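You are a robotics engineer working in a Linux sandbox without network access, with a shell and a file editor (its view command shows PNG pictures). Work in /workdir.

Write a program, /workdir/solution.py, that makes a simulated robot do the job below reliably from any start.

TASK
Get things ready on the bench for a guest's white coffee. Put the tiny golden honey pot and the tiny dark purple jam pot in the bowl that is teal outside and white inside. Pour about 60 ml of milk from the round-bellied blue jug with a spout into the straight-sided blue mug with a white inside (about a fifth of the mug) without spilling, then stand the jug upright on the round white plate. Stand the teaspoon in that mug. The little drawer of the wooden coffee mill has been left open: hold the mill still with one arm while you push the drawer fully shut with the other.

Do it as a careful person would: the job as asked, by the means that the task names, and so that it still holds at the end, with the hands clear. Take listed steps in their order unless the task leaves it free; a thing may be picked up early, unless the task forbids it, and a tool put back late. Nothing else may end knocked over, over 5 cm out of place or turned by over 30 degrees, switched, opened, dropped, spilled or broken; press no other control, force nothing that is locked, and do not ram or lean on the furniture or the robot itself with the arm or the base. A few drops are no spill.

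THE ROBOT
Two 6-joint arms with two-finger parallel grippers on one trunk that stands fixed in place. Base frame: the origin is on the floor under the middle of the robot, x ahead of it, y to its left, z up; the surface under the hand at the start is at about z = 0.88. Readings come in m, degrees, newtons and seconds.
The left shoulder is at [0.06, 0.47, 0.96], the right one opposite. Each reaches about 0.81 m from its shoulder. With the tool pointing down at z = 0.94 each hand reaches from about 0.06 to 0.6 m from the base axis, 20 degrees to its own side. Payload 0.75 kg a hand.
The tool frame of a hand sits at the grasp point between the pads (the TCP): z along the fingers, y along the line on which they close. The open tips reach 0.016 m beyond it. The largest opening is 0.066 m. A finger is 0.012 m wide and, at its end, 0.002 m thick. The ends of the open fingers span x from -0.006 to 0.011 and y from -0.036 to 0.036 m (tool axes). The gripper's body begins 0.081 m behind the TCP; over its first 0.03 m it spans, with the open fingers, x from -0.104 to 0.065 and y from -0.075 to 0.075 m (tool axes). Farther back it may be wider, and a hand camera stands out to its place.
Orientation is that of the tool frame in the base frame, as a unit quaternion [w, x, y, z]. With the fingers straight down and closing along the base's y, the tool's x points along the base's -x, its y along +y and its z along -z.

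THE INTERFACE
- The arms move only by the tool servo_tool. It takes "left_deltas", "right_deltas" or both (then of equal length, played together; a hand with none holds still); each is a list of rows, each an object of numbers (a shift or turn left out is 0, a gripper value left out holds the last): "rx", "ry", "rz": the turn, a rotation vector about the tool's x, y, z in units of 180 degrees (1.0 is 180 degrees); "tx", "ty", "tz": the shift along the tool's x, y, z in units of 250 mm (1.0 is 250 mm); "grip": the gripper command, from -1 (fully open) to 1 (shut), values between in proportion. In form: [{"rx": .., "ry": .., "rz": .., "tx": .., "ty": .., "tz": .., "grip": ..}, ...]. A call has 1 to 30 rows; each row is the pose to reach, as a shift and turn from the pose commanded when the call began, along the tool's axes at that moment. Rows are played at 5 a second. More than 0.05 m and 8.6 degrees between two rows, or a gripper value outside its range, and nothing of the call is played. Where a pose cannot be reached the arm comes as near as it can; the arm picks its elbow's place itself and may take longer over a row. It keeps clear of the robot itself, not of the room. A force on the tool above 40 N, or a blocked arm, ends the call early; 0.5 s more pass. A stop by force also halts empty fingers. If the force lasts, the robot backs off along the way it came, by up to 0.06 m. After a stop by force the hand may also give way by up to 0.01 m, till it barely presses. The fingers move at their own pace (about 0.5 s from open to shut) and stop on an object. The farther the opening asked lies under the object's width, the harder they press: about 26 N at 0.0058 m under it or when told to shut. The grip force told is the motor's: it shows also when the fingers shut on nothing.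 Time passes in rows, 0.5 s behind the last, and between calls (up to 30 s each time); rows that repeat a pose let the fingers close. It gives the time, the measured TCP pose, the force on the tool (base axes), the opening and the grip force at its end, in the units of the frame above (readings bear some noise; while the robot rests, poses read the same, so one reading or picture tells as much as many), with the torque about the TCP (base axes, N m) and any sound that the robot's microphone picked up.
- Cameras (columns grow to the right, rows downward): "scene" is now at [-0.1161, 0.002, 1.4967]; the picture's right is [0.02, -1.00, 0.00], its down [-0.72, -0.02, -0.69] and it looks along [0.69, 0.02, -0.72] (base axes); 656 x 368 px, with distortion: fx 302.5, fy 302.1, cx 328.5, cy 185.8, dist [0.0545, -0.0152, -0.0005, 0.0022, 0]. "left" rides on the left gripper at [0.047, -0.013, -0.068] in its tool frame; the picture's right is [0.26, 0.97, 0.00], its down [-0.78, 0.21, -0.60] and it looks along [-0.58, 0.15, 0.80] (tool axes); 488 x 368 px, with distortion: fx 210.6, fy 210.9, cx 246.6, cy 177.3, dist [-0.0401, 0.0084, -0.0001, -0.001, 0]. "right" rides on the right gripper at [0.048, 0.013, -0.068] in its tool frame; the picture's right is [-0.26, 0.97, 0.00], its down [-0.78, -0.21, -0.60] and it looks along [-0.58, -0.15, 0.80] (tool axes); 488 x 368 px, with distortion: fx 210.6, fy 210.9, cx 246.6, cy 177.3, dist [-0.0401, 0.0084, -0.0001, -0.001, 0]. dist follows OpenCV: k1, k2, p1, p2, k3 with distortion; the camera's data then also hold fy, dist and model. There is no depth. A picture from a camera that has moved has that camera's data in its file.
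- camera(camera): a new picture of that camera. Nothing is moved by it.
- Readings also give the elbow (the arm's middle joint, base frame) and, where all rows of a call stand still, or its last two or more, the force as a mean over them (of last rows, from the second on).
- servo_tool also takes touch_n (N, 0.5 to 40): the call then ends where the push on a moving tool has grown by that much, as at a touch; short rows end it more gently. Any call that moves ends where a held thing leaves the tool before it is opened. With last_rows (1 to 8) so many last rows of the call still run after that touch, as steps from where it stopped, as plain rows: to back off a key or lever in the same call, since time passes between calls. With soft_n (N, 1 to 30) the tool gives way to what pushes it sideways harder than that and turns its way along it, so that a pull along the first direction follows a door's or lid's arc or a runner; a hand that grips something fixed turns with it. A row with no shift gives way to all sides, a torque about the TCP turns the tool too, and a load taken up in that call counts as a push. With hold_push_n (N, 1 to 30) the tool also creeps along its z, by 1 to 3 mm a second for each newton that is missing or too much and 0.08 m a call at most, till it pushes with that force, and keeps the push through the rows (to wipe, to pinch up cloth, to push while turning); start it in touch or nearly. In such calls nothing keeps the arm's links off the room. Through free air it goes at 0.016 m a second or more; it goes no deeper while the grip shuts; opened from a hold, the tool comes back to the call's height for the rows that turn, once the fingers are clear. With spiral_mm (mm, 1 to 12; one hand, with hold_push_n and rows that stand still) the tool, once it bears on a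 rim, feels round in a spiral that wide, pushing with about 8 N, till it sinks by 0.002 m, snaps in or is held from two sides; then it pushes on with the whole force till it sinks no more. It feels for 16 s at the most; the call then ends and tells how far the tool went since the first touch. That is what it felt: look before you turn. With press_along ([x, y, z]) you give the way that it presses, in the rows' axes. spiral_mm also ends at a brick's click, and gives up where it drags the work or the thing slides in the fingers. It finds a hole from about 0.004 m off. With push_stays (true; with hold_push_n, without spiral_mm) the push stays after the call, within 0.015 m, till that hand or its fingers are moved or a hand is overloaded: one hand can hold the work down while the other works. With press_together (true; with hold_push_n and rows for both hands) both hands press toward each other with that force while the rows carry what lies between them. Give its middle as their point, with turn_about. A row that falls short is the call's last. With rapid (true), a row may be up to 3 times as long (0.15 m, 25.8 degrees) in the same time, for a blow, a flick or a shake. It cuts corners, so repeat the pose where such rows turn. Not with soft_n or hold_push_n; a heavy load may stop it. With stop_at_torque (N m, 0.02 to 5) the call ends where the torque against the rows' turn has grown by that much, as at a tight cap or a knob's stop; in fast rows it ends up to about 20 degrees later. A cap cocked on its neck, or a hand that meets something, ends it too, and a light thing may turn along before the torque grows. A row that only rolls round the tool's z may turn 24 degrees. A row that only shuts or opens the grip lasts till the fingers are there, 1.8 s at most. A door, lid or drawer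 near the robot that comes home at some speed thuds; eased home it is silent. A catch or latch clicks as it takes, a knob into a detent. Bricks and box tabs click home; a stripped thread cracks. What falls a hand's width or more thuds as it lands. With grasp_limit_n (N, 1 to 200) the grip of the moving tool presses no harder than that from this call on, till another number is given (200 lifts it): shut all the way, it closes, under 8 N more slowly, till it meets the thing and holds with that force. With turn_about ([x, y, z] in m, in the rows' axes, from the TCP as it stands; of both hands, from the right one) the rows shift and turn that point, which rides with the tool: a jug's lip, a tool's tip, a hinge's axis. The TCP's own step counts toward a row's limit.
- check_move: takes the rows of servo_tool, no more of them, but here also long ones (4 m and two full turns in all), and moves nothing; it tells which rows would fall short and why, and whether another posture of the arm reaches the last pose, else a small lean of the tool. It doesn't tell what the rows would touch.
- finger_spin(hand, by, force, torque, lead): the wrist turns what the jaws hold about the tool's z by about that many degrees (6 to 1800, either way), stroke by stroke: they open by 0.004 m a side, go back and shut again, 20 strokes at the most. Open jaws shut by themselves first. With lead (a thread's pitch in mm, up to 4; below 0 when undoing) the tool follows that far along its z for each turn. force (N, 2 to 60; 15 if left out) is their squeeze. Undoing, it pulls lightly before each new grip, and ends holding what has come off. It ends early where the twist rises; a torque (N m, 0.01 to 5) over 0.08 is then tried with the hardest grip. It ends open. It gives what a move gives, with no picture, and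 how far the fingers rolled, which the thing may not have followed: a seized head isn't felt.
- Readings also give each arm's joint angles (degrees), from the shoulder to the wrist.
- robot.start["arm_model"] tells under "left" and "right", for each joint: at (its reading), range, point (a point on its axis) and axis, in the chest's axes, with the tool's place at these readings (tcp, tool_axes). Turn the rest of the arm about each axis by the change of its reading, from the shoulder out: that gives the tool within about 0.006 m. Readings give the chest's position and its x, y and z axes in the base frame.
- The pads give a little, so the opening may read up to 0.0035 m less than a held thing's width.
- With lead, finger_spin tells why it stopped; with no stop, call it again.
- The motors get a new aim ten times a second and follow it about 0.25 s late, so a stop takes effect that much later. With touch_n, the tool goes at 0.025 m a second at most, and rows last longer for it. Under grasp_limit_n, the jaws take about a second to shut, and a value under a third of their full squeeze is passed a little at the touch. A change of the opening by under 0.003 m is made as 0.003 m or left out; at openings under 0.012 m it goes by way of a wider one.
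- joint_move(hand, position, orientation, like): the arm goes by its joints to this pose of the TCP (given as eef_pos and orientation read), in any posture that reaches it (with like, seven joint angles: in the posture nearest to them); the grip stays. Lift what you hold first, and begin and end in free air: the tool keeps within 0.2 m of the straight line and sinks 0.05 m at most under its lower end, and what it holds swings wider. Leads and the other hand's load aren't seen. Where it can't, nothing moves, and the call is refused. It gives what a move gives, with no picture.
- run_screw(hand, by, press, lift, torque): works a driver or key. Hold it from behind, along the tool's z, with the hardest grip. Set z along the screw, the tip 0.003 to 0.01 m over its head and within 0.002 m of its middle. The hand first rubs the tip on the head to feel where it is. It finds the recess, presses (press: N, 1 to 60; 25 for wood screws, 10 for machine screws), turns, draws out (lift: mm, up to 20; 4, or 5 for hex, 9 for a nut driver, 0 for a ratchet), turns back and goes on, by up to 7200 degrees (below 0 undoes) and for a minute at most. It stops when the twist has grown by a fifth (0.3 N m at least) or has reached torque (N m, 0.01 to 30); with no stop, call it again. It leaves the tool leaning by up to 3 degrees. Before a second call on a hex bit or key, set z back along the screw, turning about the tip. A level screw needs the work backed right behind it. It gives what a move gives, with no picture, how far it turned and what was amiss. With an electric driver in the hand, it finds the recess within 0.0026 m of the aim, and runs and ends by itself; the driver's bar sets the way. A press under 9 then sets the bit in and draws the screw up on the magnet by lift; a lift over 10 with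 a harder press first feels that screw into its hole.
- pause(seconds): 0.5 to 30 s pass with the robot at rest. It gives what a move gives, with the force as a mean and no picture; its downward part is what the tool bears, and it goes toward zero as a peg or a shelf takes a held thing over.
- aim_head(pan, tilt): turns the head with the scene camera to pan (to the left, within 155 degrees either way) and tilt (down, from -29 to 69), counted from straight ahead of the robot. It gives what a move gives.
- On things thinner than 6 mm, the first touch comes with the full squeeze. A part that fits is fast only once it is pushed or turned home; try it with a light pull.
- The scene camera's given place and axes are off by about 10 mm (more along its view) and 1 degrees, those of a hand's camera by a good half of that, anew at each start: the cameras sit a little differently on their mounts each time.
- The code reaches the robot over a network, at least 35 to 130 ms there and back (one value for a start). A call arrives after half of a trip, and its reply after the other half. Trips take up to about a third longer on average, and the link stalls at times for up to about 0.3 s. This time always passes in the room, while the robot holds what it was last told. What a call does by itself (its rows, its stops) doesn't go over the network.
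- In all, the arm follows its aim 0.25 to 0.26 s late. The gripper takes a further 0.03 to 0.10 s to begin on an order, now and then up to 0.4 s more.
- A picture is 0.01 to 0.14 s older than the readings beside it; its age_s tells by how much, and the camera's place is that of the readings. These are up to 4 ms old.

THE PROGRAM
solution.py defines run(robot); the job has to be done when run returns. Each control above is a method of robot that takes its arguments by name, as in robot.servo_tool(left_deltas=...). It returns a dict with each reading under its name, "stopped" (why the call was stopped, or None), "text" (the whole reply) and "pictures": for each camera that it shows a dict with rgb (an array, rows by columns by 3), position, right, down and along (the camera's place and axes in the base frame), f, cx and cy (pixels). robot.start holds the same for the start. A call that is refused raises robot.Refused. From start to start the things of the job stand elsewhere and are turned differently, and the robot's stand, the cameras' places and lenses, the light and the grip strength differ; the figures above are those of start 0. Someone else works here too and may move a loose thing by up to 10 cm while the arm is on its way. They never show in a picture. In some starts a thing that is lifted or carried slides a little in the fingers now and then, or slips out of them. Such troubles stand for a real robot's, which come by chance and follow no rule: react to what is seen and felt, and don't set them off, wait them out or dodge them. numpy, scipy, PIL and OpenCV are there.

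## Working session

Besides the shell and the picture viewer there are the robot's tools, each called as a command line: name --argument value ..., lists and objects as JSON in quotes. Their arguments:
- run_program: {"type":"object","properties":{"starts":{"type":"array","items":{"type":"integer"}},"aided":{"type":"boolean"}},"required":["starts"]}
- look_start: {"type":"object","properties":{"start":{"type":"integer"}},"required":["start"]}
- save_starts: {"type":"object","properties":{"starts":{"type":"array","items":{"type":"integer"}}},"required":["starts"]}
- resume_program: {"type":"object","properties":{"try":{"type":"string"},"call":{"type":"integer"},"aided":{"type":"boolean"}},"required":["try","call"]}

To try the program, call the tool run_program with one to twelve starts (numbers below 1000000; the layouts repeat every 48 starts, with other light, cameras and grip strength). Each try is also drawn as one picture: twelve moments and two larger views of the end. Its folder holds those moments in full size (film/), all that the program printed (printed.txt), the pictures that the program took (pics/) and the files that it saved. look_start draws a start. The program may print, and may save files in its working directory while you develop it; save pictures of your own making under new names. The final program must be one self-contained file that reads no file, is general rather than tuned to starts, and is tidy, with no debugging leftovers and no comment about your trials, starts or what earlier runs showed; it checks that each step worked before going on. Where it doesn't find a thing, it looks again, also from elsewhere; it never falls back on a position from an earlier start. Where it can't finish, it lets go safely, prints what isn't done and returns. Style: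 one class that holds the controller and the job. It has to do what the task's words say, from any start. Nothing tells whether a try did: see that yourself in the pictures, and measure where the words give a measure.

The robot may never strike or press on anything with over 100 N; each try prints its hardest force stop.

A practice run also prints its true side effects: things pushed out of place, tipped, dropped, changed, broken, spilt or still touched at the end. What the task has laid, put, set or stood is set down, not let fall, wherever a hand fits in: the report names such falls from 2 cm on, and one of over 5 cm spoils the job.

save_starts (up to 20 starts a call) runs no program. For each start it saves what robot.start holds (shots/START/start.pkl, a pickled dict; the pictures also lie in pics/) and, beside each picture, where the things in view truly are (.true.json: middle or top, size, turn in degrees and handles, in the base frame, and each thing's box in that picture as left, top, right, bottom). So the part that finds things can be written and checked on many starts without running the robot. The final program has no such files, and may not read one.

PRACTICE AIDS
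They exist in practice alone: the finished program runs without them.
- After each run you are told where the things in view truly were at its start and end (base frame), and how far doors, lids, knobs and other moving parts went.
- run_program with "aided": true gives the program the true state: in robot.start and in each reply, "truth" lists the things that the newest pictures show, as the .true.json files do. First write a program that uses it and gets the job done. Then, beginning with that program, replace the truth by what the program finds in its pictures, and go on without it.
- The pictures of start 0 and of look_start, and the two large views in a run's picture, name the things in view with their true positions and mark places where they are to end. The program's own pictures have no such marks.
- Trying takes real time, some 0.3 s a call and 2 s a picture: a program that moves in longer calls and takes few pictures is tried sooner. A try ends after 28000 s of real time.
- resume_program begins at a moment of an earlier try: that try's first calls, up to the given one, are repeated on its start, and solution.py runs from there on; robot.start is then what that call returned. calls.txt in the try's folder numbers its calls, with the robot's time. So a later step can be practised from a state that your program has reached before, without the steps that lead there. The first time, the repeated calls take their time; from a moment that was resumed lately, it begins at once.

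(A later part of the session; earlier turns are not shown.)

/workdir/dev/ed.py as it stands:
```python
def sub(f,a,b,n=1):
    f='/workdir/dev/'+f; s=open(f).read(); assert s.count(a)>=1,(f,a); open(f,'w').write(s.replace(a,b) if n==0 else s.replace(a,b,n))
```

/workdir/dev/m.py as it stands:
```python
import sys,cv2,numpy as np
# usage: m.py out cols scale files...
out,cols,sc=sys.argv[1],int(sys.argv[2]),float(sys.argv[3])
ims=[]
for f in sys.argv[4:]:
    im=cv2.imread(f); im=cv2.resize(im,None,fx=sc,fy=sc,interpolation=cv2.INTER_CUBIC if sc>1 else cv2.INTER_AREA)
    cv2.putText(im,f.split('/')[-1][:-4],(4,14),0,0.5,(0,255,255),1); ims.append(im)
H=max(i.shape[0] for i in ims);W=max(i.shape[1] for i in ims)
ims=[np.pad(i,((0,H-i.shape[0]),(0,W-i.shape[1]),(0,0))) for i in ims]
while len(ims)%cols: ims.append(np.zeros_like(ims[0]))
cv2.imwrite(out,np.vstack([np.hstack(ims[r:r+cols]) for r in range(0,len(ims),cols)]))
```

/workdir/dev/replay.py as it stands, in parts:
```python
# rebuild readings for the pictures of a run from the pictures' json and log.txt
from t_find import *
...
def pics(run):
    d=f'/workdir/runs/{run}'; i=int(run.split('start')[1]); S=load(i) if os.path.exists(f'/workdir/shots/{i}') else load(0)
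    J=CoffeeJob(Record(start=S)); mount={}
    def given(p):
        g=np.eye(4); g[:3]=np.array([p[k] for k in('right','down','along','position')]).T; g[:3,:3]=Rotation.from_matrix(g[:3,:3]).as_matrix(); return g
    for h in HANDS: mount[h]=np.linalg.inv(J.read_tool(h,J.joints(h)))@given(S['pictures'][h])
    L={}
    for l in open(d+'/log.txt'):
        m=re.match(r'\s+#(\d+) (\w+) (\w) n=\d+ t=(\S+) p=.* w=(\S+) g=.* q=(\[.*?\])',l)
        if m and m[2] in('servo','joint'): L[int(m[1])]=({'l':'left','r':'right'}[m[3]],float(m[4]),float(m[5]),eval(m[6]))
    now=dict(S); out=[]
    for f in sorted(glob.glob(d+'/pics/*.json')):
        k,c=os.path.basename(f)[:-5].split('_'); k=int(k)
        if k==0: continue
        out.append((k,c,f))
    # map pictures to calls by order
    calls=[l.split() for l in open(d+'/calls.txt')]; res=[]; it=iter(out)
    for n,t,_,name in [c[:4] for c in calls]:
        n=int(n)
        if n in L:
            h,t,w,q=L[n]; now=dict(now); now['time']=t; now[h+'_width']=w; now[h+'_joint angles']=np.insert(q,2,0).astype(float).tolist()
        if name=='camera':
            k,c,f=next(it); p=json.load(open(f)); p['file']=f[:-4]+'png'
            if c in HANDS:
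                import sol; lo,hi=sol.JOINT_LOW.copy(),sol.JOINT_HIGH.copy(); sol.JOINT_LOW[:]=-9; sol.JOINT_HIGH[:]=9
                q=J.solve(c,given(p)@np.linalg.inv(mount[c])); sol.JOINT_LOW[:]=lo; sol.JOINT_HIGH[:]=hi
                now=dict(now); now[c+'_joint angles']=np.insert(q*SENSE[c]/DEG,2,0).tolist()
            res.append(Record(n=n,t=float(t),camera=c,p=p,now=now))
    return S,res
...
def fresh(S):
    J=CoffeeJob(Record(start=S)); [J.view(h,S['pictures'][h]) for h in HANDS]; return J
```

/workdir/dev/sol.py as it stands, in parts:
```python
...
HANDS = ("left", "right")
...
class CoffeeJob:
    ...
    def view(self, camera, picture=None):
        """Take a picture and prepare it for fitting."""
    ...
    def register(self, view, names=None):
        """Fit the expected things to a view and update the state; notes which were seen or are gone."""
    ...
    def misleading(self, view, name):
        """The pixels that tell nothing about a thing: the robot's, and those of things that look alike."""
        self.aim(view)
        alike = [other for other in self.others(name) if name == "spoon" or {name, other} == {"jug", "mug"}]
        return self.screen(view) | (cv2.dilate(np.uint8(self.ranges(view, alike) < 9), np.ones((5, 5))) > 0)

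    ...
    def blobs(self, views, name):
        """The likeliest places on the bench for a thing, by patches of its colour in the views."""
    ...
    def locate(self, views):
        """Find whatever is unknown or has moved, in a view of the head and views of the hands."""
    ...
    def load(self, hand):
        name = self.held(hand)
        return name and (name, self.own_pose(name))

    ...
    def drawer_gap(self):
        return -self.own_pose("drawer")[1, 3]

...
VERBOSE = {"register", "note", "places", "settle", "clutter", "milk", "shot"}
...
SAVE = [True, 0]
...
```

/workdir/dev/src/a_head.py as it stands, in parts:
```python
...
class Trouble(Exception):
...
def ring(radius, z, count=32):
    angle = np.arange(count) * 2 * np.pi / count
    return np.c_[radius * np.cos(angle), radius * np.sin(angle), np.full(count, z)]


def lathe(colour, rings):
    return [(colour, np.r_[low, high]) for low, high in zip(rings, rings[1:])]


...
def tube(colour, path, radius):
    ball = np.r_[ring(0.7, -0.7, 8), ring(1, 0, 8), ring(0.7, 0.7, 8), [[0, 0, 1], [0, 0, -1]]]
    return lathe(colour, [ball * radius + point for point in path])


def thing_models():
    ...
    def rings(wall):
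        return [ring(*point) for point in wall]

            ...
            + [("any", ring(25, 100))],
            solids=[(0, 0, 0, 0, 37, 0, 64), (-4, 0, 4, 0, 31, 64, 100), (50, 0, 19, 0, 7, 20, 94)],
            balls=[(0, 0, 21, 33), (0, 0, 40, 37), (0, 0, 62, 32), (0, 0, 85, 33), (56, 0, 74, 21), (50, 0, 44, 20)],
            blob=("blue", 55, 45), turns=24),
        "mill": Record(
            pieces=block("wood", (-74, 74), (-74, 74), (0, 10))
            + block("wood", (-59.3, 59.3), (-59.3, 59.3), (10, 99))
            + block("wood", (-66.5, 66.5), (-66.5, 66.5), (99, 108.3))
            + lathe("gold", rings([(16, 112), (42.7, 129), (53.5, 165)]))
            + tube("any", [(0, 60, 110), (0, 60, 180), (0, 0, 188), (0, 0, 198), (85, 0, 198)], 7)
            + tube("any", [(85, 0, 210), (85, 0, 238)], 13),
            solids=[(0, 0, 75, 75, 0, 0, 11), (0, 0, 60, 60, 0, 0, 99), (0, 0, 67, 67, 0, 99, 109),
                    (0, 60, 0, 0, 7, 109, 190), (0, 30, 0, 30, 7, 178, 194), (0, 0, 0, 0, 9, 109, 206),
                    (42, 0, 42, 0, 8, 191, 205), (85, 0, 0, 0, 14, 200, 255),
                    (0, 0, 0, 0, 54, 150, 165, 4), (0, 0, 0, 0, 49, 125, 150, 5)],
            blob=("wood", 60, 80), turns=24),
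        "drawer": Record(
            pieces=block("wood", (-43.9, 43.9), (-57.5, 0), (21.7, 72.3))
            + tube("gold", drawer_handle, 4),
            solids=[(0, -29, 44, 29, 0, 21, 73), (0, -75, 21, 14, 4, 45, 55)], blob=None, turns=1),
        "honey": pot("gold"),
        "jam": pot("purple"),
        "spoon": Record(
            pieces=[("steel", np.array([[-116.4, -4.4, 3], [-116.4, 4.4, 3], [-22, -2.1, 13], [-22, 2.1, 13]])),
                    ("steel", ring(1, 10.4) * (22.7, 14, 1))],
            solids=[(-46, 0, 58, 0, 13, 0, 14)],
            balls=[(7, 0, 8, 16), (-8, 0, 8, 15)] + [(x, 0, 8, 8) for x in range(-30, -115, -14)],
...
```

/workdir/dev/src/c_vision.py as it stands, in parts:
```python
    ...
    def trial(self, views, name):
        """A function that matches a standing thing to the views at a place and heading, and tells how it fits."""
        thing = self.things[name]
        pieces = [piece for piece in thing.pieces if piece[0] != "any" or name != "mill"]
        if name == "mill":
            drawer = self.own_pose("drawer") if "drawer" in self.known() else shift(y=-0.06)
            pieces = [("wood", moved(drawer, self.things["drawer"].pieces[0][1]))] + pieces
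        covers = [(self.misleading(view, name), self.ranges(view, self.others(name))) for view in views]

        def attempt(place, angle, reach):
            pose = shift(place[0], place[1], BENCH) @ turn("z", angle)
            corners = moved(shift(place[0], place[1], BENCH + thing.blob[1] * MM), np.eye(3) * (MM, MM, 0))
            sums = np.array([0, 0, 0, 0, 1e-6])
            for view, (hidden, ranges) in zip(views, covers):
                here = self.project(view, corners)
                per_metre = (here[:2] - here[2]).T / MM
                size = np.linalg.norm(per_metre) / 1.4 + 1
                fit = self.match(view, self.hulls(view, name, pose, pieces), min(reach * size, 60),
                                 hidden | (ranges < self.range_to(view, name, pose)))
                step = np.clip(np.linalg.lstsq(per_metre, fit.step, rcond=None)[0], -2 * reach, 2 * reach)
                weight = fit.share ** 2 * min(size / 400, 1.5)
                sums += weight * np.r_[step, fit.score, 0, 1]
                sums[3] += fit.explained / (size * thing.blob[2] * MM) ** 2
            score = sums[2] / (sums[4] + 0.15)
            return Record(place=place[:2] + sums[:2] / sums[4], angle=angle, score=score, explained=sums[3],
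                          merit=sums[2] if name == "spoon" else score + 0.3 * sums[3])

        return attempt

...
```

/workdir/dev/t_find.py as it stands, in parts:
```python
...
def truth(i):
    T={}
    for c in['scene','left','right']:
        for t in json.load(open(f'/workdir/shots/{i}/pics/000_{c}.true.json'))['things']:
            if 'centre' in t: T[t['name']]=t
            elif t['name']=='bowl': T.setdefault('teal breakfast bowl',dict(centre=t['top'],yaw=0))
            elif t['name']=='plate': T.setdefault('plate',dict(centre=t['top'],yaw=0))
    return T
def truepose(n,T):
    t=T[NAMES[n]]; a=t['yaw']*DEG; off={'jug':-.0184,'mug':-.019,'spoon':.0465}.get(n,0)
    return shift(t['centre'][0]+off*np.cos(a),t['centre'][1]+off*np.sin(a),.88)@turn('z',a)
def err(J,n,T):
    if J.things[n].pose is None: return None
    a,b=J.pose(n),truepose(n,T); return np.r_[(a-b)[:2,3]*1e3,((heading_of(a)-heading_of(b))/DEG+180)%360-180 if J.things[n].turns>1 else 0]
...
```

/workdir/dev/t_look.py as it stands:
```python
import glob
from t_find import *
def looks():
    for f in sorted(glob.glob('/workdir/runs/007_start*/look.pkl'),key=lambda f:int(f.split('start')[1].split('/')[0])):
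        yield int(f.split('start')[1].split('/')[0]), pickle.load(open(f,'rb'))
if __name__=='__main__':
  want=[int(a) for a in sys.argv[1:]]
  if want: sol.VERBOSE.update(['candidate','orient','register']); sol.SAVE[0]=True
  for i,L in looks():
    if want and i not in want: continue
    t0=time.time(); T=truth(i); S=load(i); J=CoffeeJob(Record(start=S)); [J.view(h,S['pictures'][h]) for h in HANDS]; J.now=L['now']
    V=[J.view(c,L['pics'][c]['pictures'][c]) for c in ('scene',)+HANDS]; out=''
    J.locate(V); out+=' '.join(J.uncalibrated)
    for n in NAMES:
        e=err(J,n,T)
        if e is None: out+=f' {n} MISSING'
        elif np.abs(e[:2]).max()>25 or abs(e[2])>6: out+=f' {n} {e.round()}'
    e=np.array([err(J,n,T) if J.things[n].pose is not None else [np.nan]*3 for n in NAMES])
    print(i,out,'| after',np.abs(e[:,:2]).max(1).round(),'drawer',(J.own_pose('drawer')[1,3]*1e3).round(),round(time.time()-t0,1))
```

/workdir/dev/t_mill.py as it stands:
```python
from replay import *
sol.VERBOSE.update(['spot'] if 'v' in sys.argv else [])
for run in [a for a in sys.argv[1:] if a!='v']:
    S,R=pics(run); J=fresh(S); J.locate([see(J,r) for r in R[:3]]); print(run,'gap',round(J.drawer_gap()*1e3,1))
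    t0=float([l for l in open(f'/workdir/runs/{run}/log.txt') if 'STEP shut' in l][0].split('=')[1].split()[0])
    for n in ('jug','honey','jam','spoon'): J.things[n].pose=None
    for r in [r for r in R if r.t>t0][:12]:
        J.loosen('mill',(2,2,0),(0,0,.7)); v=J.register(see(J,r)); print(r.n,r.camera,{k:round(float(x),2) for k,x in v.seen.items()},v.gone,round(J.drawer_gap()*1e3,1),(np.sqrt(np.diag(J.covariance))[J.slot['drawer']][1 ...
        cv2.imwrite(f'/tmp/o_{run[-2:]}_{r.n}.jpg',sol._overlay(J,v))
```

View /workdir/dev/v.png

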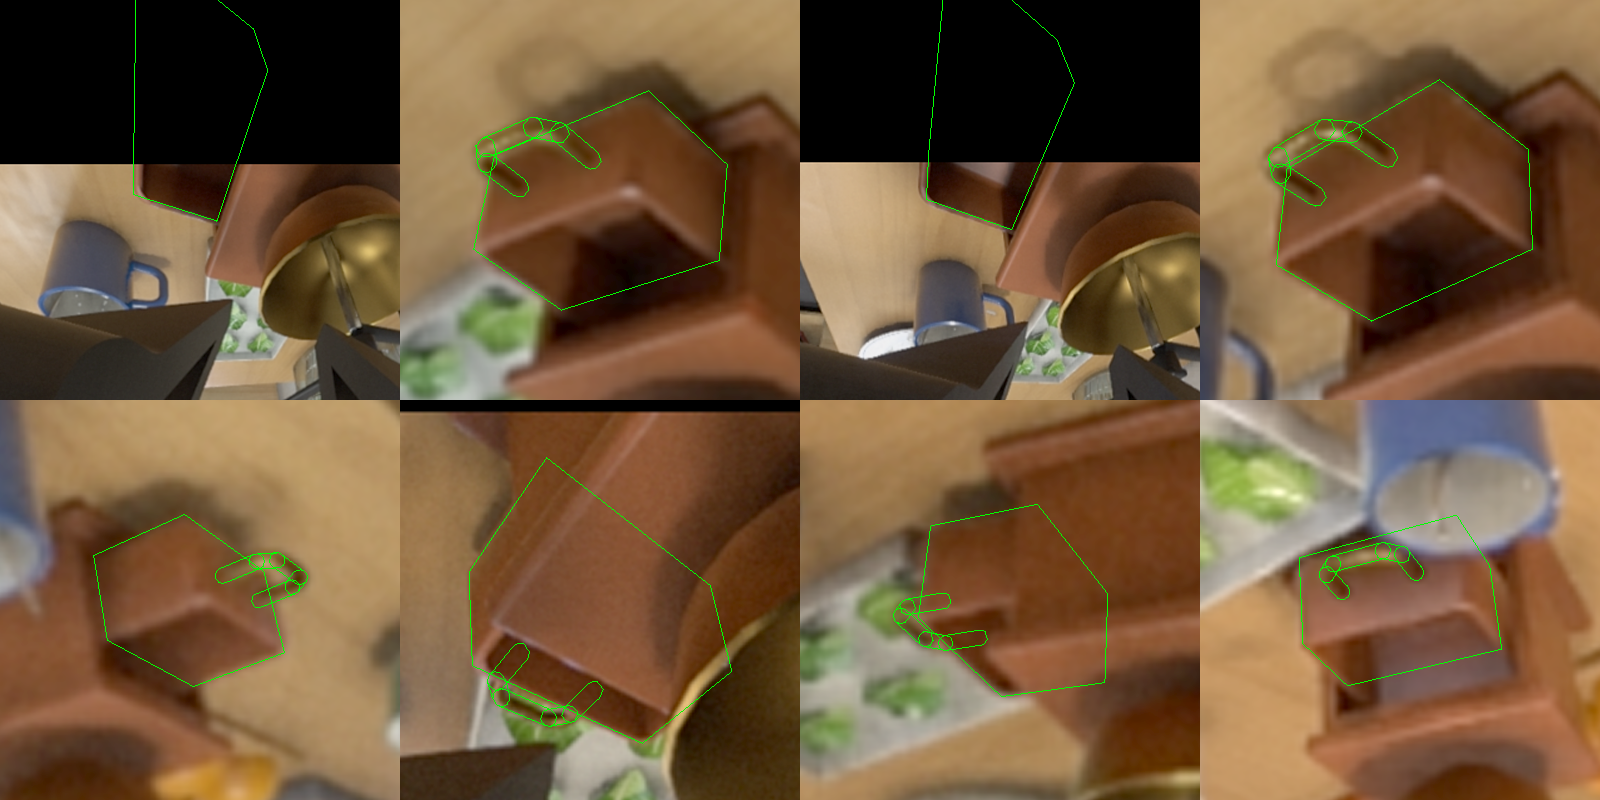

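```bash
cd /workdir/dev; python3 - <<'E'
from ed import sub
sub('src/a_head.py','''            + lathe("gold", rings([(16, 112), (42.7, 129), (53.5, 165)]))
            + tube("any", [(0, 60, 110)''','''            + lathe("any", rings([(16, 112), (42.7, 129), (53.5, 165)])) + [("gold", ring(53.5, 165))]
            + tube("any", [(0, 60, 110)''')
sub('src/a_head.py','''            + tube("gold", drawer_handle, 4),''','''            + tube("any", drawer_handle, 4),''')
sub('src/c_vision.py','''        pieces = [piece for piece in thing.pieces if piece[0] != "any" or name != "mill"]
''','''        pieces = thing.pieces[:6] if name == "mill" else thing.pieces
''')
E
export OMP_NUM_THREADS=1; python3 build.py; (python3 t_find.py > /tmp/tf.txt &) ; python3 t_mill.py 013_start0 013_start29 013_start23 013_start37 | cut -c1-150; python3 t_look.py; sleep 60; cat /tmp/tf.txt; cat tf.txt
```

```text
013_start0 gap 59.2
176 left {'mug': 0.64, 'plate': 0.84} [] 59.1 0.8
181 scene {'bowl': 0.7, 'drawer': 0.88, 'mill': 0.96, 'mug': 0.82, 'plate': 0.88} [] 58.8 0.8
183 left {'drawer': 0.79, 'mill': 0.68, 'mug': 0.89} [] 58.0 0.5
187 left {'drawer': 0.85, 'mill': 0.64} [] 57.7 0.5
190 scene {'bowl': 0.68, 'drawer': 0.75, 'mill': 0.95, 'mug': 0.86, 'plate': 0.88} [] 57.6 0.4
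191 left {'bowl': 0.83, 'drawer': 0.8, 'mill': 0.88, 'mug': 0.91} [] 57.7 0.4
192 right {'bowl': 0.71, 'drawer': 0.8, 'mill': 0.58, 'mug': 0.88} [] 57.8 0.4
194 left {'drawer': 0.73, 'mill': 0.74, 'mug': 0.86} [] 57.6 0.4
199 left {'drawer': 0.81, 'mill': 0.61, 'mug': 0.79} [] 57.5 0.3
202 scene {'bowl': 0.71, 'drawer': 0.88, 'mill': 0.95, 'mug': 0.86, 'plate': 0.88} [] 57.5 0.3
203 left {'bowl': 0.87, 'drawer': 0.87, 'mill': 0.84, 'mug': 0.87} [] 57.5 0.3
204 right {'bowl': 0.79, 'drawer': 0.8, 'mill': 0.66, 'mug': 0.87} [] 57.6 0.3
013_start29 gap 20.6
172 left {'mug': 0.72, 'plate': 0.78} [] 20.6 7.0
177 scene {'bowl': 0.68, 'mill': 0.88, 'mug': 0.85, 'plate': 0.78} [] 20.6 7.0
179 left {'mill': 0.77, 'mug': 0.71} [] 20.4 7.0
182 scene {'bowl': 0.69, 'mill': 0.88, 'mug': 0.85, 'plate': 0.78} [] 20.4 7.0
183 left {'bowl': 0.7, 'mill': 0.79, 'mug': 0.81, 'plate': 0.61} [] 29.8 2.8
184 right {'bowl': 0.78, 'mill': 0.73, 'mug': 0.77, 'plate': 0.91} [] 29.8 2.7
186 left {'drawer': 0.33, 'mill': 0.8, 'mug': 0.74} [] 29.7 2.0
191 left {'drawer': 0.31, 'mill': 0.65} [] 29.8 1.9
194 scene {'bowl': 0.66, 'mill': 0.86, 'mug': 0.85, 'plate': 0.78} [] 29.8 1.9
195 left {'bowl': 0.7, 'mill': 0.77, 'mug': 0.79, 'plate': 0.64} [] 30.3 1.8
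196 right {'bowl': 0.81, 'mill': 0.7, 'mug': 0.8, 'plate': 0.91} [] 30.3 1.8
198 left {'drawer': 0.41, 'mill': 0.79, 'mug': 0.78} [] 30.0 1.0
013_start23 gap 59.5
224 left {'mug': 0.64, 'plate': 0.84} [] 59.3 0.9
229 scene {'bowl': 0.66, 'drawer': 0.82, 'mill': 0.82, 'mug': 0.83, 'plate': 0.89} [] 59.4 0.7
231 left {'drawer': 0.88, 'mill': 0.58} [] 59.8 0.5
234 scene {'bowl': 0.64, 'drawer': 0.72, 'mill': 0.82, 'mug': 0.84, 'plate': 0.89} [] 59.8 0.5
235 left {'bowl': 0.83, 'drawer': 0.93, 'mill': 0.8, 'mug': 0.83, 'plate': 0.77} [] 59.7 0.5
236 right {'mill': 0.75, 'mug': 0.94, 'plate': 1.0} [] 59.7 0.5
238 left {'drawer': 0.88, 'mill': 0.55} [] 59.7 0.4
241 scene {'bowl': 0.64, 'drawer': 0.82, 'mill': 0.84, 'mug': 0.81, 'plate': 0.89} [] 59.7 0.4
242 left {'bowl': 0.8, 'drawer': 0.88, 'mill': 0.8, 'mug': 0.91, 'plate': 0.79} [] 59.7 0.4
243 right {'mill': 0.8, 'mug': 0.94, 'plate': 0.99} [] 59.7 0.4
245 left {'drawer': 0.9, 'mill': 0.62} [] 59.7 0.3
248 scene {'bowl': 0.64, 'drawer': 0.72, 'mill': 0.84, 'mug': 0.83, 'plate': 0.89} [] 59.7 0.3
013_start37 gap 57.9
181 left {'mug': 0.67, 'plate': 0.75} [] 57.8 1.0
184 scene {'bowl': 0.73, 'drawer': 0.83, 'mill': 0.9, 'mug': 0.87, 'plate': 0.79} [] 57.6 0.9
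186 right {'mill': 0.08} [] 57.5 0.9
189 scene {'bowl': 0.72, 'mill': 0.12, 'mug': 0.91, 'plate': 0.79} [] 57.6 0.9
190 left {'bowl': 0.9, 'mug': 0.68} [] 57.6 0.9
191 right {'bowl': 0.34, 'mug': 0.75, 'plate': 0.81} [] 57.6 0.9
192 scene {'bowl': 0.72, 'mill': 0.13, 'mug': 0.86, 'plate': 0.79} [] 57.5 0.9
193 scene {'bowl': 0.74, 'mug': 0.9, 'plate': 0.79} [] 57.5 0.9
194 scene {'bowl': 0.72, 'mill': 0.12, 'mug': 0.87, 'plate': 0.79} [] 57.5 0.9
2  | after [4. 6. 5. 6. 4. 4. 5. 6.] drawer -61.0 3.2
7  | after [5. 4. 6. 4. 8. 6. 6. 3.] drawer -58.0 3.1
18  | after [10.  9.  7. 11.  9.  9. 11. 10.] drawer -62.0 3.3
26  | after [4. 6. 6. 4. 4. 5. 7. 4.] drawer -60.0 3.0
30  | after [3. 5. 3. 8. 1. 4. 5. 6.] drawer -38.0 3.3
37  mug MISSING | after [ 6. nan  5.  5.  6.  7.  8.  3.] drawer -60.0 3.5
38  | after [5. 6. 8. 5. 6. 6. 7. 5.] drawer -58.0 3.2
42  | after [2. 1. 6. 1. 3. 5. 4. 1.] drawer -59.0 3.0
47  | after [ 7.  8. 15.  6. 13. 11.  9.  5.] drawer -59.0 3.1
54  jam MISSING | after [ 7.  4.  6.  4.  6. nan  7.  4.] drawer -53.0 3.1
55  | after [4. 3. 6. 3. 7. 5. 6. 2.] drawer -57.0 3.0
58  | after [3. 4. 7. 2. 5. 5. 4. 3.] drawer -58.0 3.2
15  mill [  7.  -5. 179.] | after [ 5.  5. 11.  3.  9. 10.  7.  3.]
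18  jug [12.  1. 20.] | after [12.  9.  5. 12.  6.  7.  9. 11.]
22  mug [ -8.  -2. -20.] spoon [ -8.  -4. 180.] | after [ 9.  8. 14.  5. 12. 13. 11.  8.]
23  | after [ 5. 12.  7. 19.  4.  9. 13. 13.]
27  mug [   0.   -3. -176.] | after [3. 3. 2. 2. 2. 1. 1. 2.]
29  mug [ -4.  11. -25.] | after [12. 11. 14. 12. 11. 13. 13.  9.]
30  mill [   1.    5. -179.] | after [2. 3. 5. 7. 2. 3. 5. 4.]
37  mill [  -4.    3. -179.] | after [3. 2. 6. 1. 4. 5. 4. 1.]
41  spoon [   8.    7. -164.] | after [5. 5. 2. 9. 3. 3. 5. 8.]
55  mug MISSING mill [  -3.    6. -179.] | after [ 4. nan  6.  7.  5.  5.  6.  5.]
['jug', 'mug', 'bowl', 'plate', 'honey', 'jam', 'mill', 'spoon'] 
 [[3.5 3.3 4.6 3.4 3.3 3.5 3.7 3. ]
 [2.3 3.  2.9 2.3 2.2 2.9 3.5 2.4]
 [0.8 0.7 0.  0.  0.  0.  0.5 0.6]] 257.5465438365936
```

```bash
cd /workdir/dev; export OMP_NUM_THREADS=1; cat /tmp/tf.txt; rm -f ov_*; python3 t_look.py 37 54 | grep -v orient | cut -c1-150 | grep -E "mug|jam|after" | head -60; ls ov_*
```

```text
    candidate mug 0.12 -0.35 [ 0.367 -0.494] 315
    candidate mug 0.1 -0.66 [ 0.692 -0.253] 0
    candidate mug 0.11 -0.7 [ 0.687 -0.279] -15
    candidate mug 0.12 -0.06 [0.32  0.418] 37
    candidate mug 0.12 -0.62 [ 0.495 -0.486] 322
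    candidate mug 0.11 -0.11 [ 0.369 -0.496] 345
    candidate mug 0.08 -3.25 [ 0.684 -0.491] 322
    candidate mug 0.11 -5.71 [ 0.578 -0.261] 158
    candidate mug 0.1 -0.33 [0.331 0.416] 68
    candidate mug 0.03 -4.74 [0.723 0.428] 202
    candidate jam 0.7 5.08 [0.467 0.234] 0
    candidate jam 0.12 0.35 [ 0.38  -0.525] 0
    candidate jam 0.06 -0.91 [ 0.696 -0.516] 0
    candidate jam 0.11 -2.63 [0.747 0.556] 0
    candidate jam 0.15 -1.21 [ 0.306 -0.146] 0
    candidate jam 0.21 -0.9 [ 0.663 -0.265] 0
    candidate jam 0.0 -3.29 [ 0.298 -0.067] 0
    candidate jam 0.16 -0.17 [ 0.215 -0.295] 0
    candidate jam 0.25 -0.93 [ 0.658 -0.044] 0
    candidate jam 0.02 -2.74 [ 0.699 -0.431] 0
    candidate jam 0.18 -1.48 [ 0.655 -0.118] 0
    candidate jam 0.05 -0.97 [0.139 0.167] 0
  [9] t=4.8 cpu=4 scene honey:1.00 jam:0.95 spoon:0.85 
  [10] t=4.8 cpu=4 left honey:1.00 jam:0.95 
  [11] t=4.8 cpu=4 right honey:1.00 jam:0.80 spoon:0.90 
37  mug MISSING | after [ 6. nan  5.  5.  6.  7.  8.  3.] drawer -60.0 4.0
    candidate mug 0.21 0.2 [ 0.22  -0.112] -22
    candidate mug 0.17 -0.64 [ 0.419 -0.565] 150
    candidate mug 0.18 0.54 [ 0.215 -0.283] 315
    candidate mug 0.57 3.89 [ 0.5   -0.141] 180
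    candidate mug 0.05 -1.54 [0.565 0.456] 60
  [14] t=5.6 cpu=5 scene bowl:0.82 jug:0.86 mill:0.85 mug:0.82 plate:0.91 
  [15] t=5.6 cpu=6 left jug:0.34 mill:0.11 mug:0.16 
  [16] t=5.6 cpu=6 right jug:0.83 mill:0.47 mug:0.76 plate:0.75 
    candidate jam 0.12 0.39 [ 0.426 -0.578] 0
    candidate jam 0.18 -0.94 [ 0.353 -0.195] 0
    candidate jam 0.21 0.43 [0.533 0.241] 0
    candidate jam 0.02 -2.95 [ 0.734 -0.52 ] 0
    candidate jam 0.2 0.66 [ 0.256 -0.335] 0
    candidate jam 0.18 -1.83 [0.603 0.479] 0
    candidate jam 0.24 0.38 [ 0.707 -0.181] 0
    candidate jam 0.21 -3.46 [0.489 0.275] 0
    candidate jam 0.05 -2.1 [ 0.265 -0.133] 0
    candidate jam 0.07 -3.73 [0.68  0.497] 0
    candidate jam -0.0 -3.23 [ 0.345 -0.134] 0
    candidate jam 0.11 -2.25 [0.258 0.074] 0
54  jam MISSING | after [ 7.  4.  6.  4.  6. nan  7.  4.] drawer -53.0 3.5
ov_001_left.jpg
ov_002_right.jpg
ov_003_scene.jpg
ov_004_left.jpg
ov_005_right.jpg
ov_006_scene.jpg
ov_007_left.jpg
ov_008_right.jpg
ov_009_scene.jpg
ov_010_left.jpg
ov_011_right.jpg
ov_012_left.jpg
ov_013_right.jpg
ov_014_scene.jpg
ov_015_left.jpg
ov_016_right.jpg
ov_017_scene.jpg
ov_018_right.jpg
ov_019_scene.jpg
ov_020_right.jpg
```

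```bash
cd /workdir/dev; python3 m.py v.png 2 0.7 ov_006_scene.jpg ov_014_scene.jpg ov_007_left.jpg ov_015_left.jpg; cat /tmp/tf.txt
```

```text
(no output)
```

View /workdir/dev/v.png

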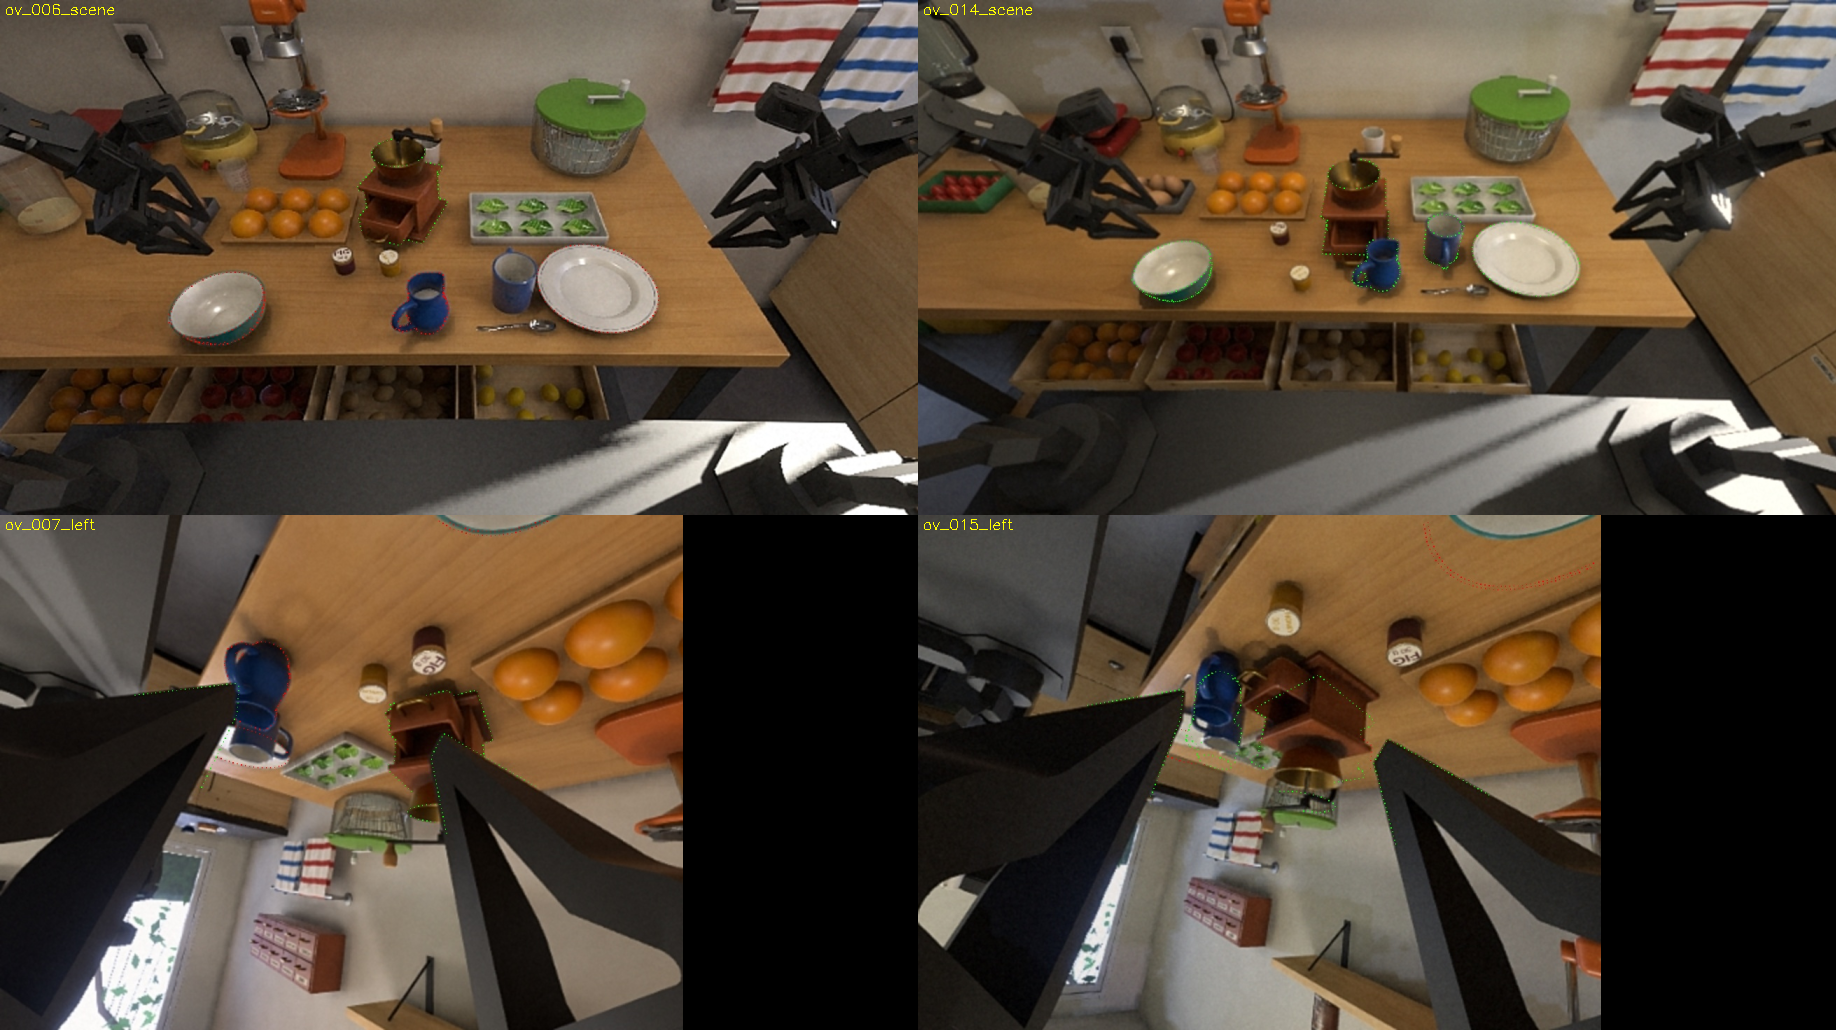

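```bash
cd /workdir/dev; export OMP_NUM_THREADS=1; cat /tmp/tf.txt; ls ../runs; cat > t_first.py <<'E'
# first survey on all recorded lookout views
from replay import *
from t_look import looks
def sets():
    f='/workdir/dev/first.pkl'
    D=pickle.load(open(f,'rb')) if os.path.exists(f) else {}
    n=len(D)
    if not D:
        for i,L in looks(): D[f'007_start{i}']=(load(i),[Record(camera=c,p=L['pics'][c]['pictures'][c],now=L['now']) for c in ('scene',)+HANDS])
    for d in sorted(glob.glob('/workdir/runs/*')):
        run=os.path.basename(d); i=int(run.split('start')[1])
        if run in D or int(run[:3])<9 or not os.path.exists(d+'/log.txt') or not os.path.exists(d+'/pics/000_left.json'): continue
        try:
            S,R=pics(run); R=R[:3]; assert [r.camera for r in R]==['scene','left','right']
        except Exception as e: print('skip',run,repr(e)); continue
        for r in R: r.p['rgb']=np.ascontiguousarray(cv2.imread(r.p['file'])[:,:,::-1])
        D[run]=(S,R)
    if len(D)>n: pickle.dump(D,open(f,'wb'))
    return D
if __name__=='__main__':
  want=[a for a in sys.argv[1:] if '_' in a]; part=[int(a) for a in sys.argv[1:] if '_' not in a]
  if want: sol.VERBOSE.update(['candidate','spot','register']); sol.SAVE[0]=True
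  for k,(run,(S,R)) in enumerate(sets().items()):
    if want and run not in want or part and k%2!=part[0]: continue
    t0=time.time(); T=truth(int(run.split('start')[1])%48); J=fresh(S); J.now=R[-1].now
    V=[J.view(r.camera,r.p) for r in R]; J.locate(V); out=' '.join(J.uncalibrated)
    for n in NAMES:
        e=err(J,n,T)
        if e is None: out+=f' {n} MISSING'
        elif np.abs(e[:2]).max()>25 or abs(e[2])>6: out+=f' {n} {e.round()}'
    e=np.array([err(J,n,T) if J.things[n].pose is not None else [np.nan]*3 for n in NAMES])
    S2=[np.mean(list(J.register(v).seen.values()) or [0]).round(2) for v in V]
    print(run,out,'| err',np.nanmax(np.abs(e[:,:2])).round(),'gap',(J.drawer_gap()*1e3).round(),'seen',*S2,round(time.time()-t0,1),flush=True)
E
python3 t_first.py
```

```text
004_start0
005_start0
006_start13
006_start37
007_start18
007_start2
007_start26
007_start30
007_start37
007_start38
007_start42
007_start47
007_start54
007_start55
007_start58
007_start7
008_start13
008_start17
009_start13
009_start17
009_start19
009_start32
010_start1
010_start13
010_start19
010_start35
011_start1
011_start13
011_start19
011_start35
012_start1
012_start13
012_start18
012_start35
013_start0
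013_start23
013_start29
013_start37
007_start2  | err 6.0 gap 61.0 seen 0.9 0.9 0.81 3.6
007_start7  | err 8.0 gap 58.0 seen 0.84 0.88 0.82 3.4
007_start18  | err 11.0 gap 62.0 seen 0.9 0.94 0.87 3.7
007_start26  | err 7.0 gap 60.0 seen 0.89 0.85 0.87 3.4
007_start30  | err 8.0 gap 39.0 seen 0.86 0.84 0.87 3.6
007_start37  mug MISSING | err 8.0 gap 60.0 seen 0.89 0.86 0.85 3.9
007_start38  | err 8.0 gap 58.0 seen 0.91 0.87 0.74 3.6
007_start42  | err 6.0 gap 60.0 seen 0.87 0.82 0.88 3.6
007_start47  | err 15.0 gap 59.0 seen 0.84 0.89 0.79 3.4
007_start54  jam MISSING | err 7.0 gap 52.0 seen 0.87 0.26 0.8 3.4
007_start55  | err 7.0 gap 57.0 seen 0.85 0.86 0.79 3.4
007_start58  | err 7.0 gap 59.0 seen 0.86 0.89 0.79 3.4
009_start13  | err 4.0 gap 58.0 seen 0.86 0.83 0.9 3.6
009_start17  | err 4.0 gap 59.0 seen 0.91 0.86 0.85 3.6
009_start19  | err 9.0 gap 60.0 seen 0.89 0.88 0.88 3.6
009_start32  | err 5.0 gap 24.0 seen 0.9 0.82 0.89 3.6
010_start1  | err 5.0 gap 58.0 seen 0.89 0.84 0.85 3.7
010_start13  | err 4.0 gap 58.0 seen 0.87 0.85 0.84 3.7
010_start19  | err 9.0 gap 60.0 seen 0.88 0.89 0.87 3.6
010_start35  | err 4.0 gap 60.0 seen 0.87 0.88 0.92 3.8
011_start1  | err 6.0 gap 58.0 seen 0.9 0.83 0.86 3.8
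011_start13  | err 4.0 gap 58.0 seen 0.88 0.85 0.87 3.8
011_start19  | err 8.0 gap 60.0 seen 0.91 0.89 0.88 3.6
011_start35  | err 4.0 gap 60.0 seen 0.87 0.88 0.92 3.7
012_start1  | err 6.0 gap 58.0 seen 0.9 0.82 0.87 3.8
012_start13  | err 3.0 gap 58.0 seen 0.87 0.85 0.87 3.7
012_start18  | err 9.0 gap 62.0 seen 0.92 0.82 0.92 4.0
012_start35  | err 4.0 gap 60.0 seen 0.88 0.88 0.92 3.8
013_start0  | err 4.0 gap 59.0 seen 0.9 0.87 0.88 3.9
013_start23  | err 10.0 gap 59.0 seen 0.88 0.85 0.86 3.9
013_start29  | err 9.0 gap 29.0 seen 0.86 0.79 0.86 4.0
013_start37  | err 8.0 gap 58.0 seen 0.89 0.83 0.86 4.1
```

```bash
cd /workdir/dev; export OMP_NUM_THREADS=1; rm -f ov_*; python3 t_first.py 007_start54 | grep -v candidate | cut -c1-130 | head -40; python3 - <<'E'
from t_first import *
S,R=sets()['007_start37']; J=fresh(S); J.now=R[-1].now; V=[J.view(r.camera,r.p) for r in R]; J.locate(V); T=truth(37); print(truepose('mug',T)[:2,3],truepose('plate',T)[:2,3])
print(J.blobs(V[:1],'mug')[:10].round(3)); print(J.blobs(V,'mug')[:10].round(3))
for v in V[:1]:
  cv2.imwrite('v.png',cv2.resize(np.uint8(255*np.dstack([v.maps['blue'],v.maps['white'],J.misleading(v,'mug')]))[100:280,250:520],None,fx=3,fy=3))
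E
```

```text
    spot left fingers [17.  6.] 0.94 1.0 40
    spot left fingers [13. 11.] 0.84 1.0 47
  [1] t=0.0 cpu=0 left fingers:1.00 
    spot right fingers [2. 4.] 0.64 1.0 48
    spot right fingers [-4.  7.] 0.94 1.0 41
  [2] t=0.0 cpu=0 right fingers:0.98 
    spot scene plate [0. 0.] 0.77 1.0 28
    spot scene bowl [0. 0.] 0.76 1.0 32
    spot scene mug [0. 0.] 0.69 1.0 28
    spot scene jug [0. 0.] 0.69 1.0 28
    spot scene mill [0. 0.] 0.76 0.94 27
  [3] t=5.6 cpu=2 scene bowl:0.82 jug:0.86 mill:0.85 mug:0.82 plate:0.91 
    spot left plate [ 0. -9.] 0.48 0.14 34
    spot left bowl [ 13. -32.] 0.12 0.02 50
    spot left mug [  1. -10.] 0.38 0.36 35
    spot left jug [2. 8.] 0.52 1.0 37
    spot left mill [ -3. -18.] 0.64 1.0 35
  [4] t=5.6 cpu=2 left jug:0.34 mill:0.11 mug:0.16 
    spot right plate [-11.  -5.] 0.65 0.6 50
    spot right bowl [ 1. 10.] 0.15 0.25 35
    spot right mug [ -2. -14.] 0.73 1.0 40
    spot right jug [ -3. -20.] 0.7 1.0 37
    spot right mill [  4. -18.] 0.68 0.68 33
  [5] t=5.6 cpu=2 right jug:0.83 mill:0.47 mug:0.76 plate:0.75 
    spot scene mill [0. 0.] 0.75 0.91 15
  [6] t=5.6 cpu=3 scene mill:0.83 
    spot left mill [ 5. -5.] 0.27 0.99 5
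    spot right mill [0. 0.] 0.69 0.85 5
  [7] t=5.6 cpu=3 right mill:0.60 
    spot scene honey [ 9. -5.] 0.83 1.0 25
    spot scene spoon [-1.  0.] 0.68 1.0 25
  [8] t=5.6 cpu=4 scene honey:1.00 spoon:0.83 
    spot left honey [ 5. -7.] 0.01 1.0 6
    spot left spoon [5. 5.] -0.07 0.17 5
    spot right honey [0. 1.] 0.57 0.62 5
    spot right spoon [ 0. -1.] 0.75 1.0 5
  [9] t=5.6 cpu=4 right honey:0.91 spoon:0.91 
    spot scene plate [0. 0.] 0.82 1.0 5
    spot scene bowl [-1.  0.] 0.77 1.0 5
    spot scene mug [0. 0.] 0.71 1.0 5
[ 0.38701157 -0.09666309] [ 0.41 -0.26]
[[ 0.715 -0.28   0.968]
 [ 0.395 -0.505  0.968]
 [ 0.39  -0.09   0.968]
 [ 0.325  0.42   0.968]
 [ 0.525 -0.49   0.968]
 [ 0.595 -0.495  0.968]
 [ 0.69   0.515  0.968]
 [ 0.595 -0.1    0.968]
 [ 0.595 -0.185  0.968]
 [ 0.145 -0.23   0.968]]
[[ 0.39  -0.09   0.968]
 [ 0.39  -0.505  0.968]
 [ 0.715 -0.29   0.968]
 [ 0.715 -0.495  0.968]
 [ 0.53   0.615  0.968]
 [ 0.14  -0.23   0.968]
 [ 0.14  -0.38   0.968]
 [ 0.58  -0.115  0.968]
 [ 0.53  -0.12   0.968]
 [ 0.59  -0.265  0.968]]
```

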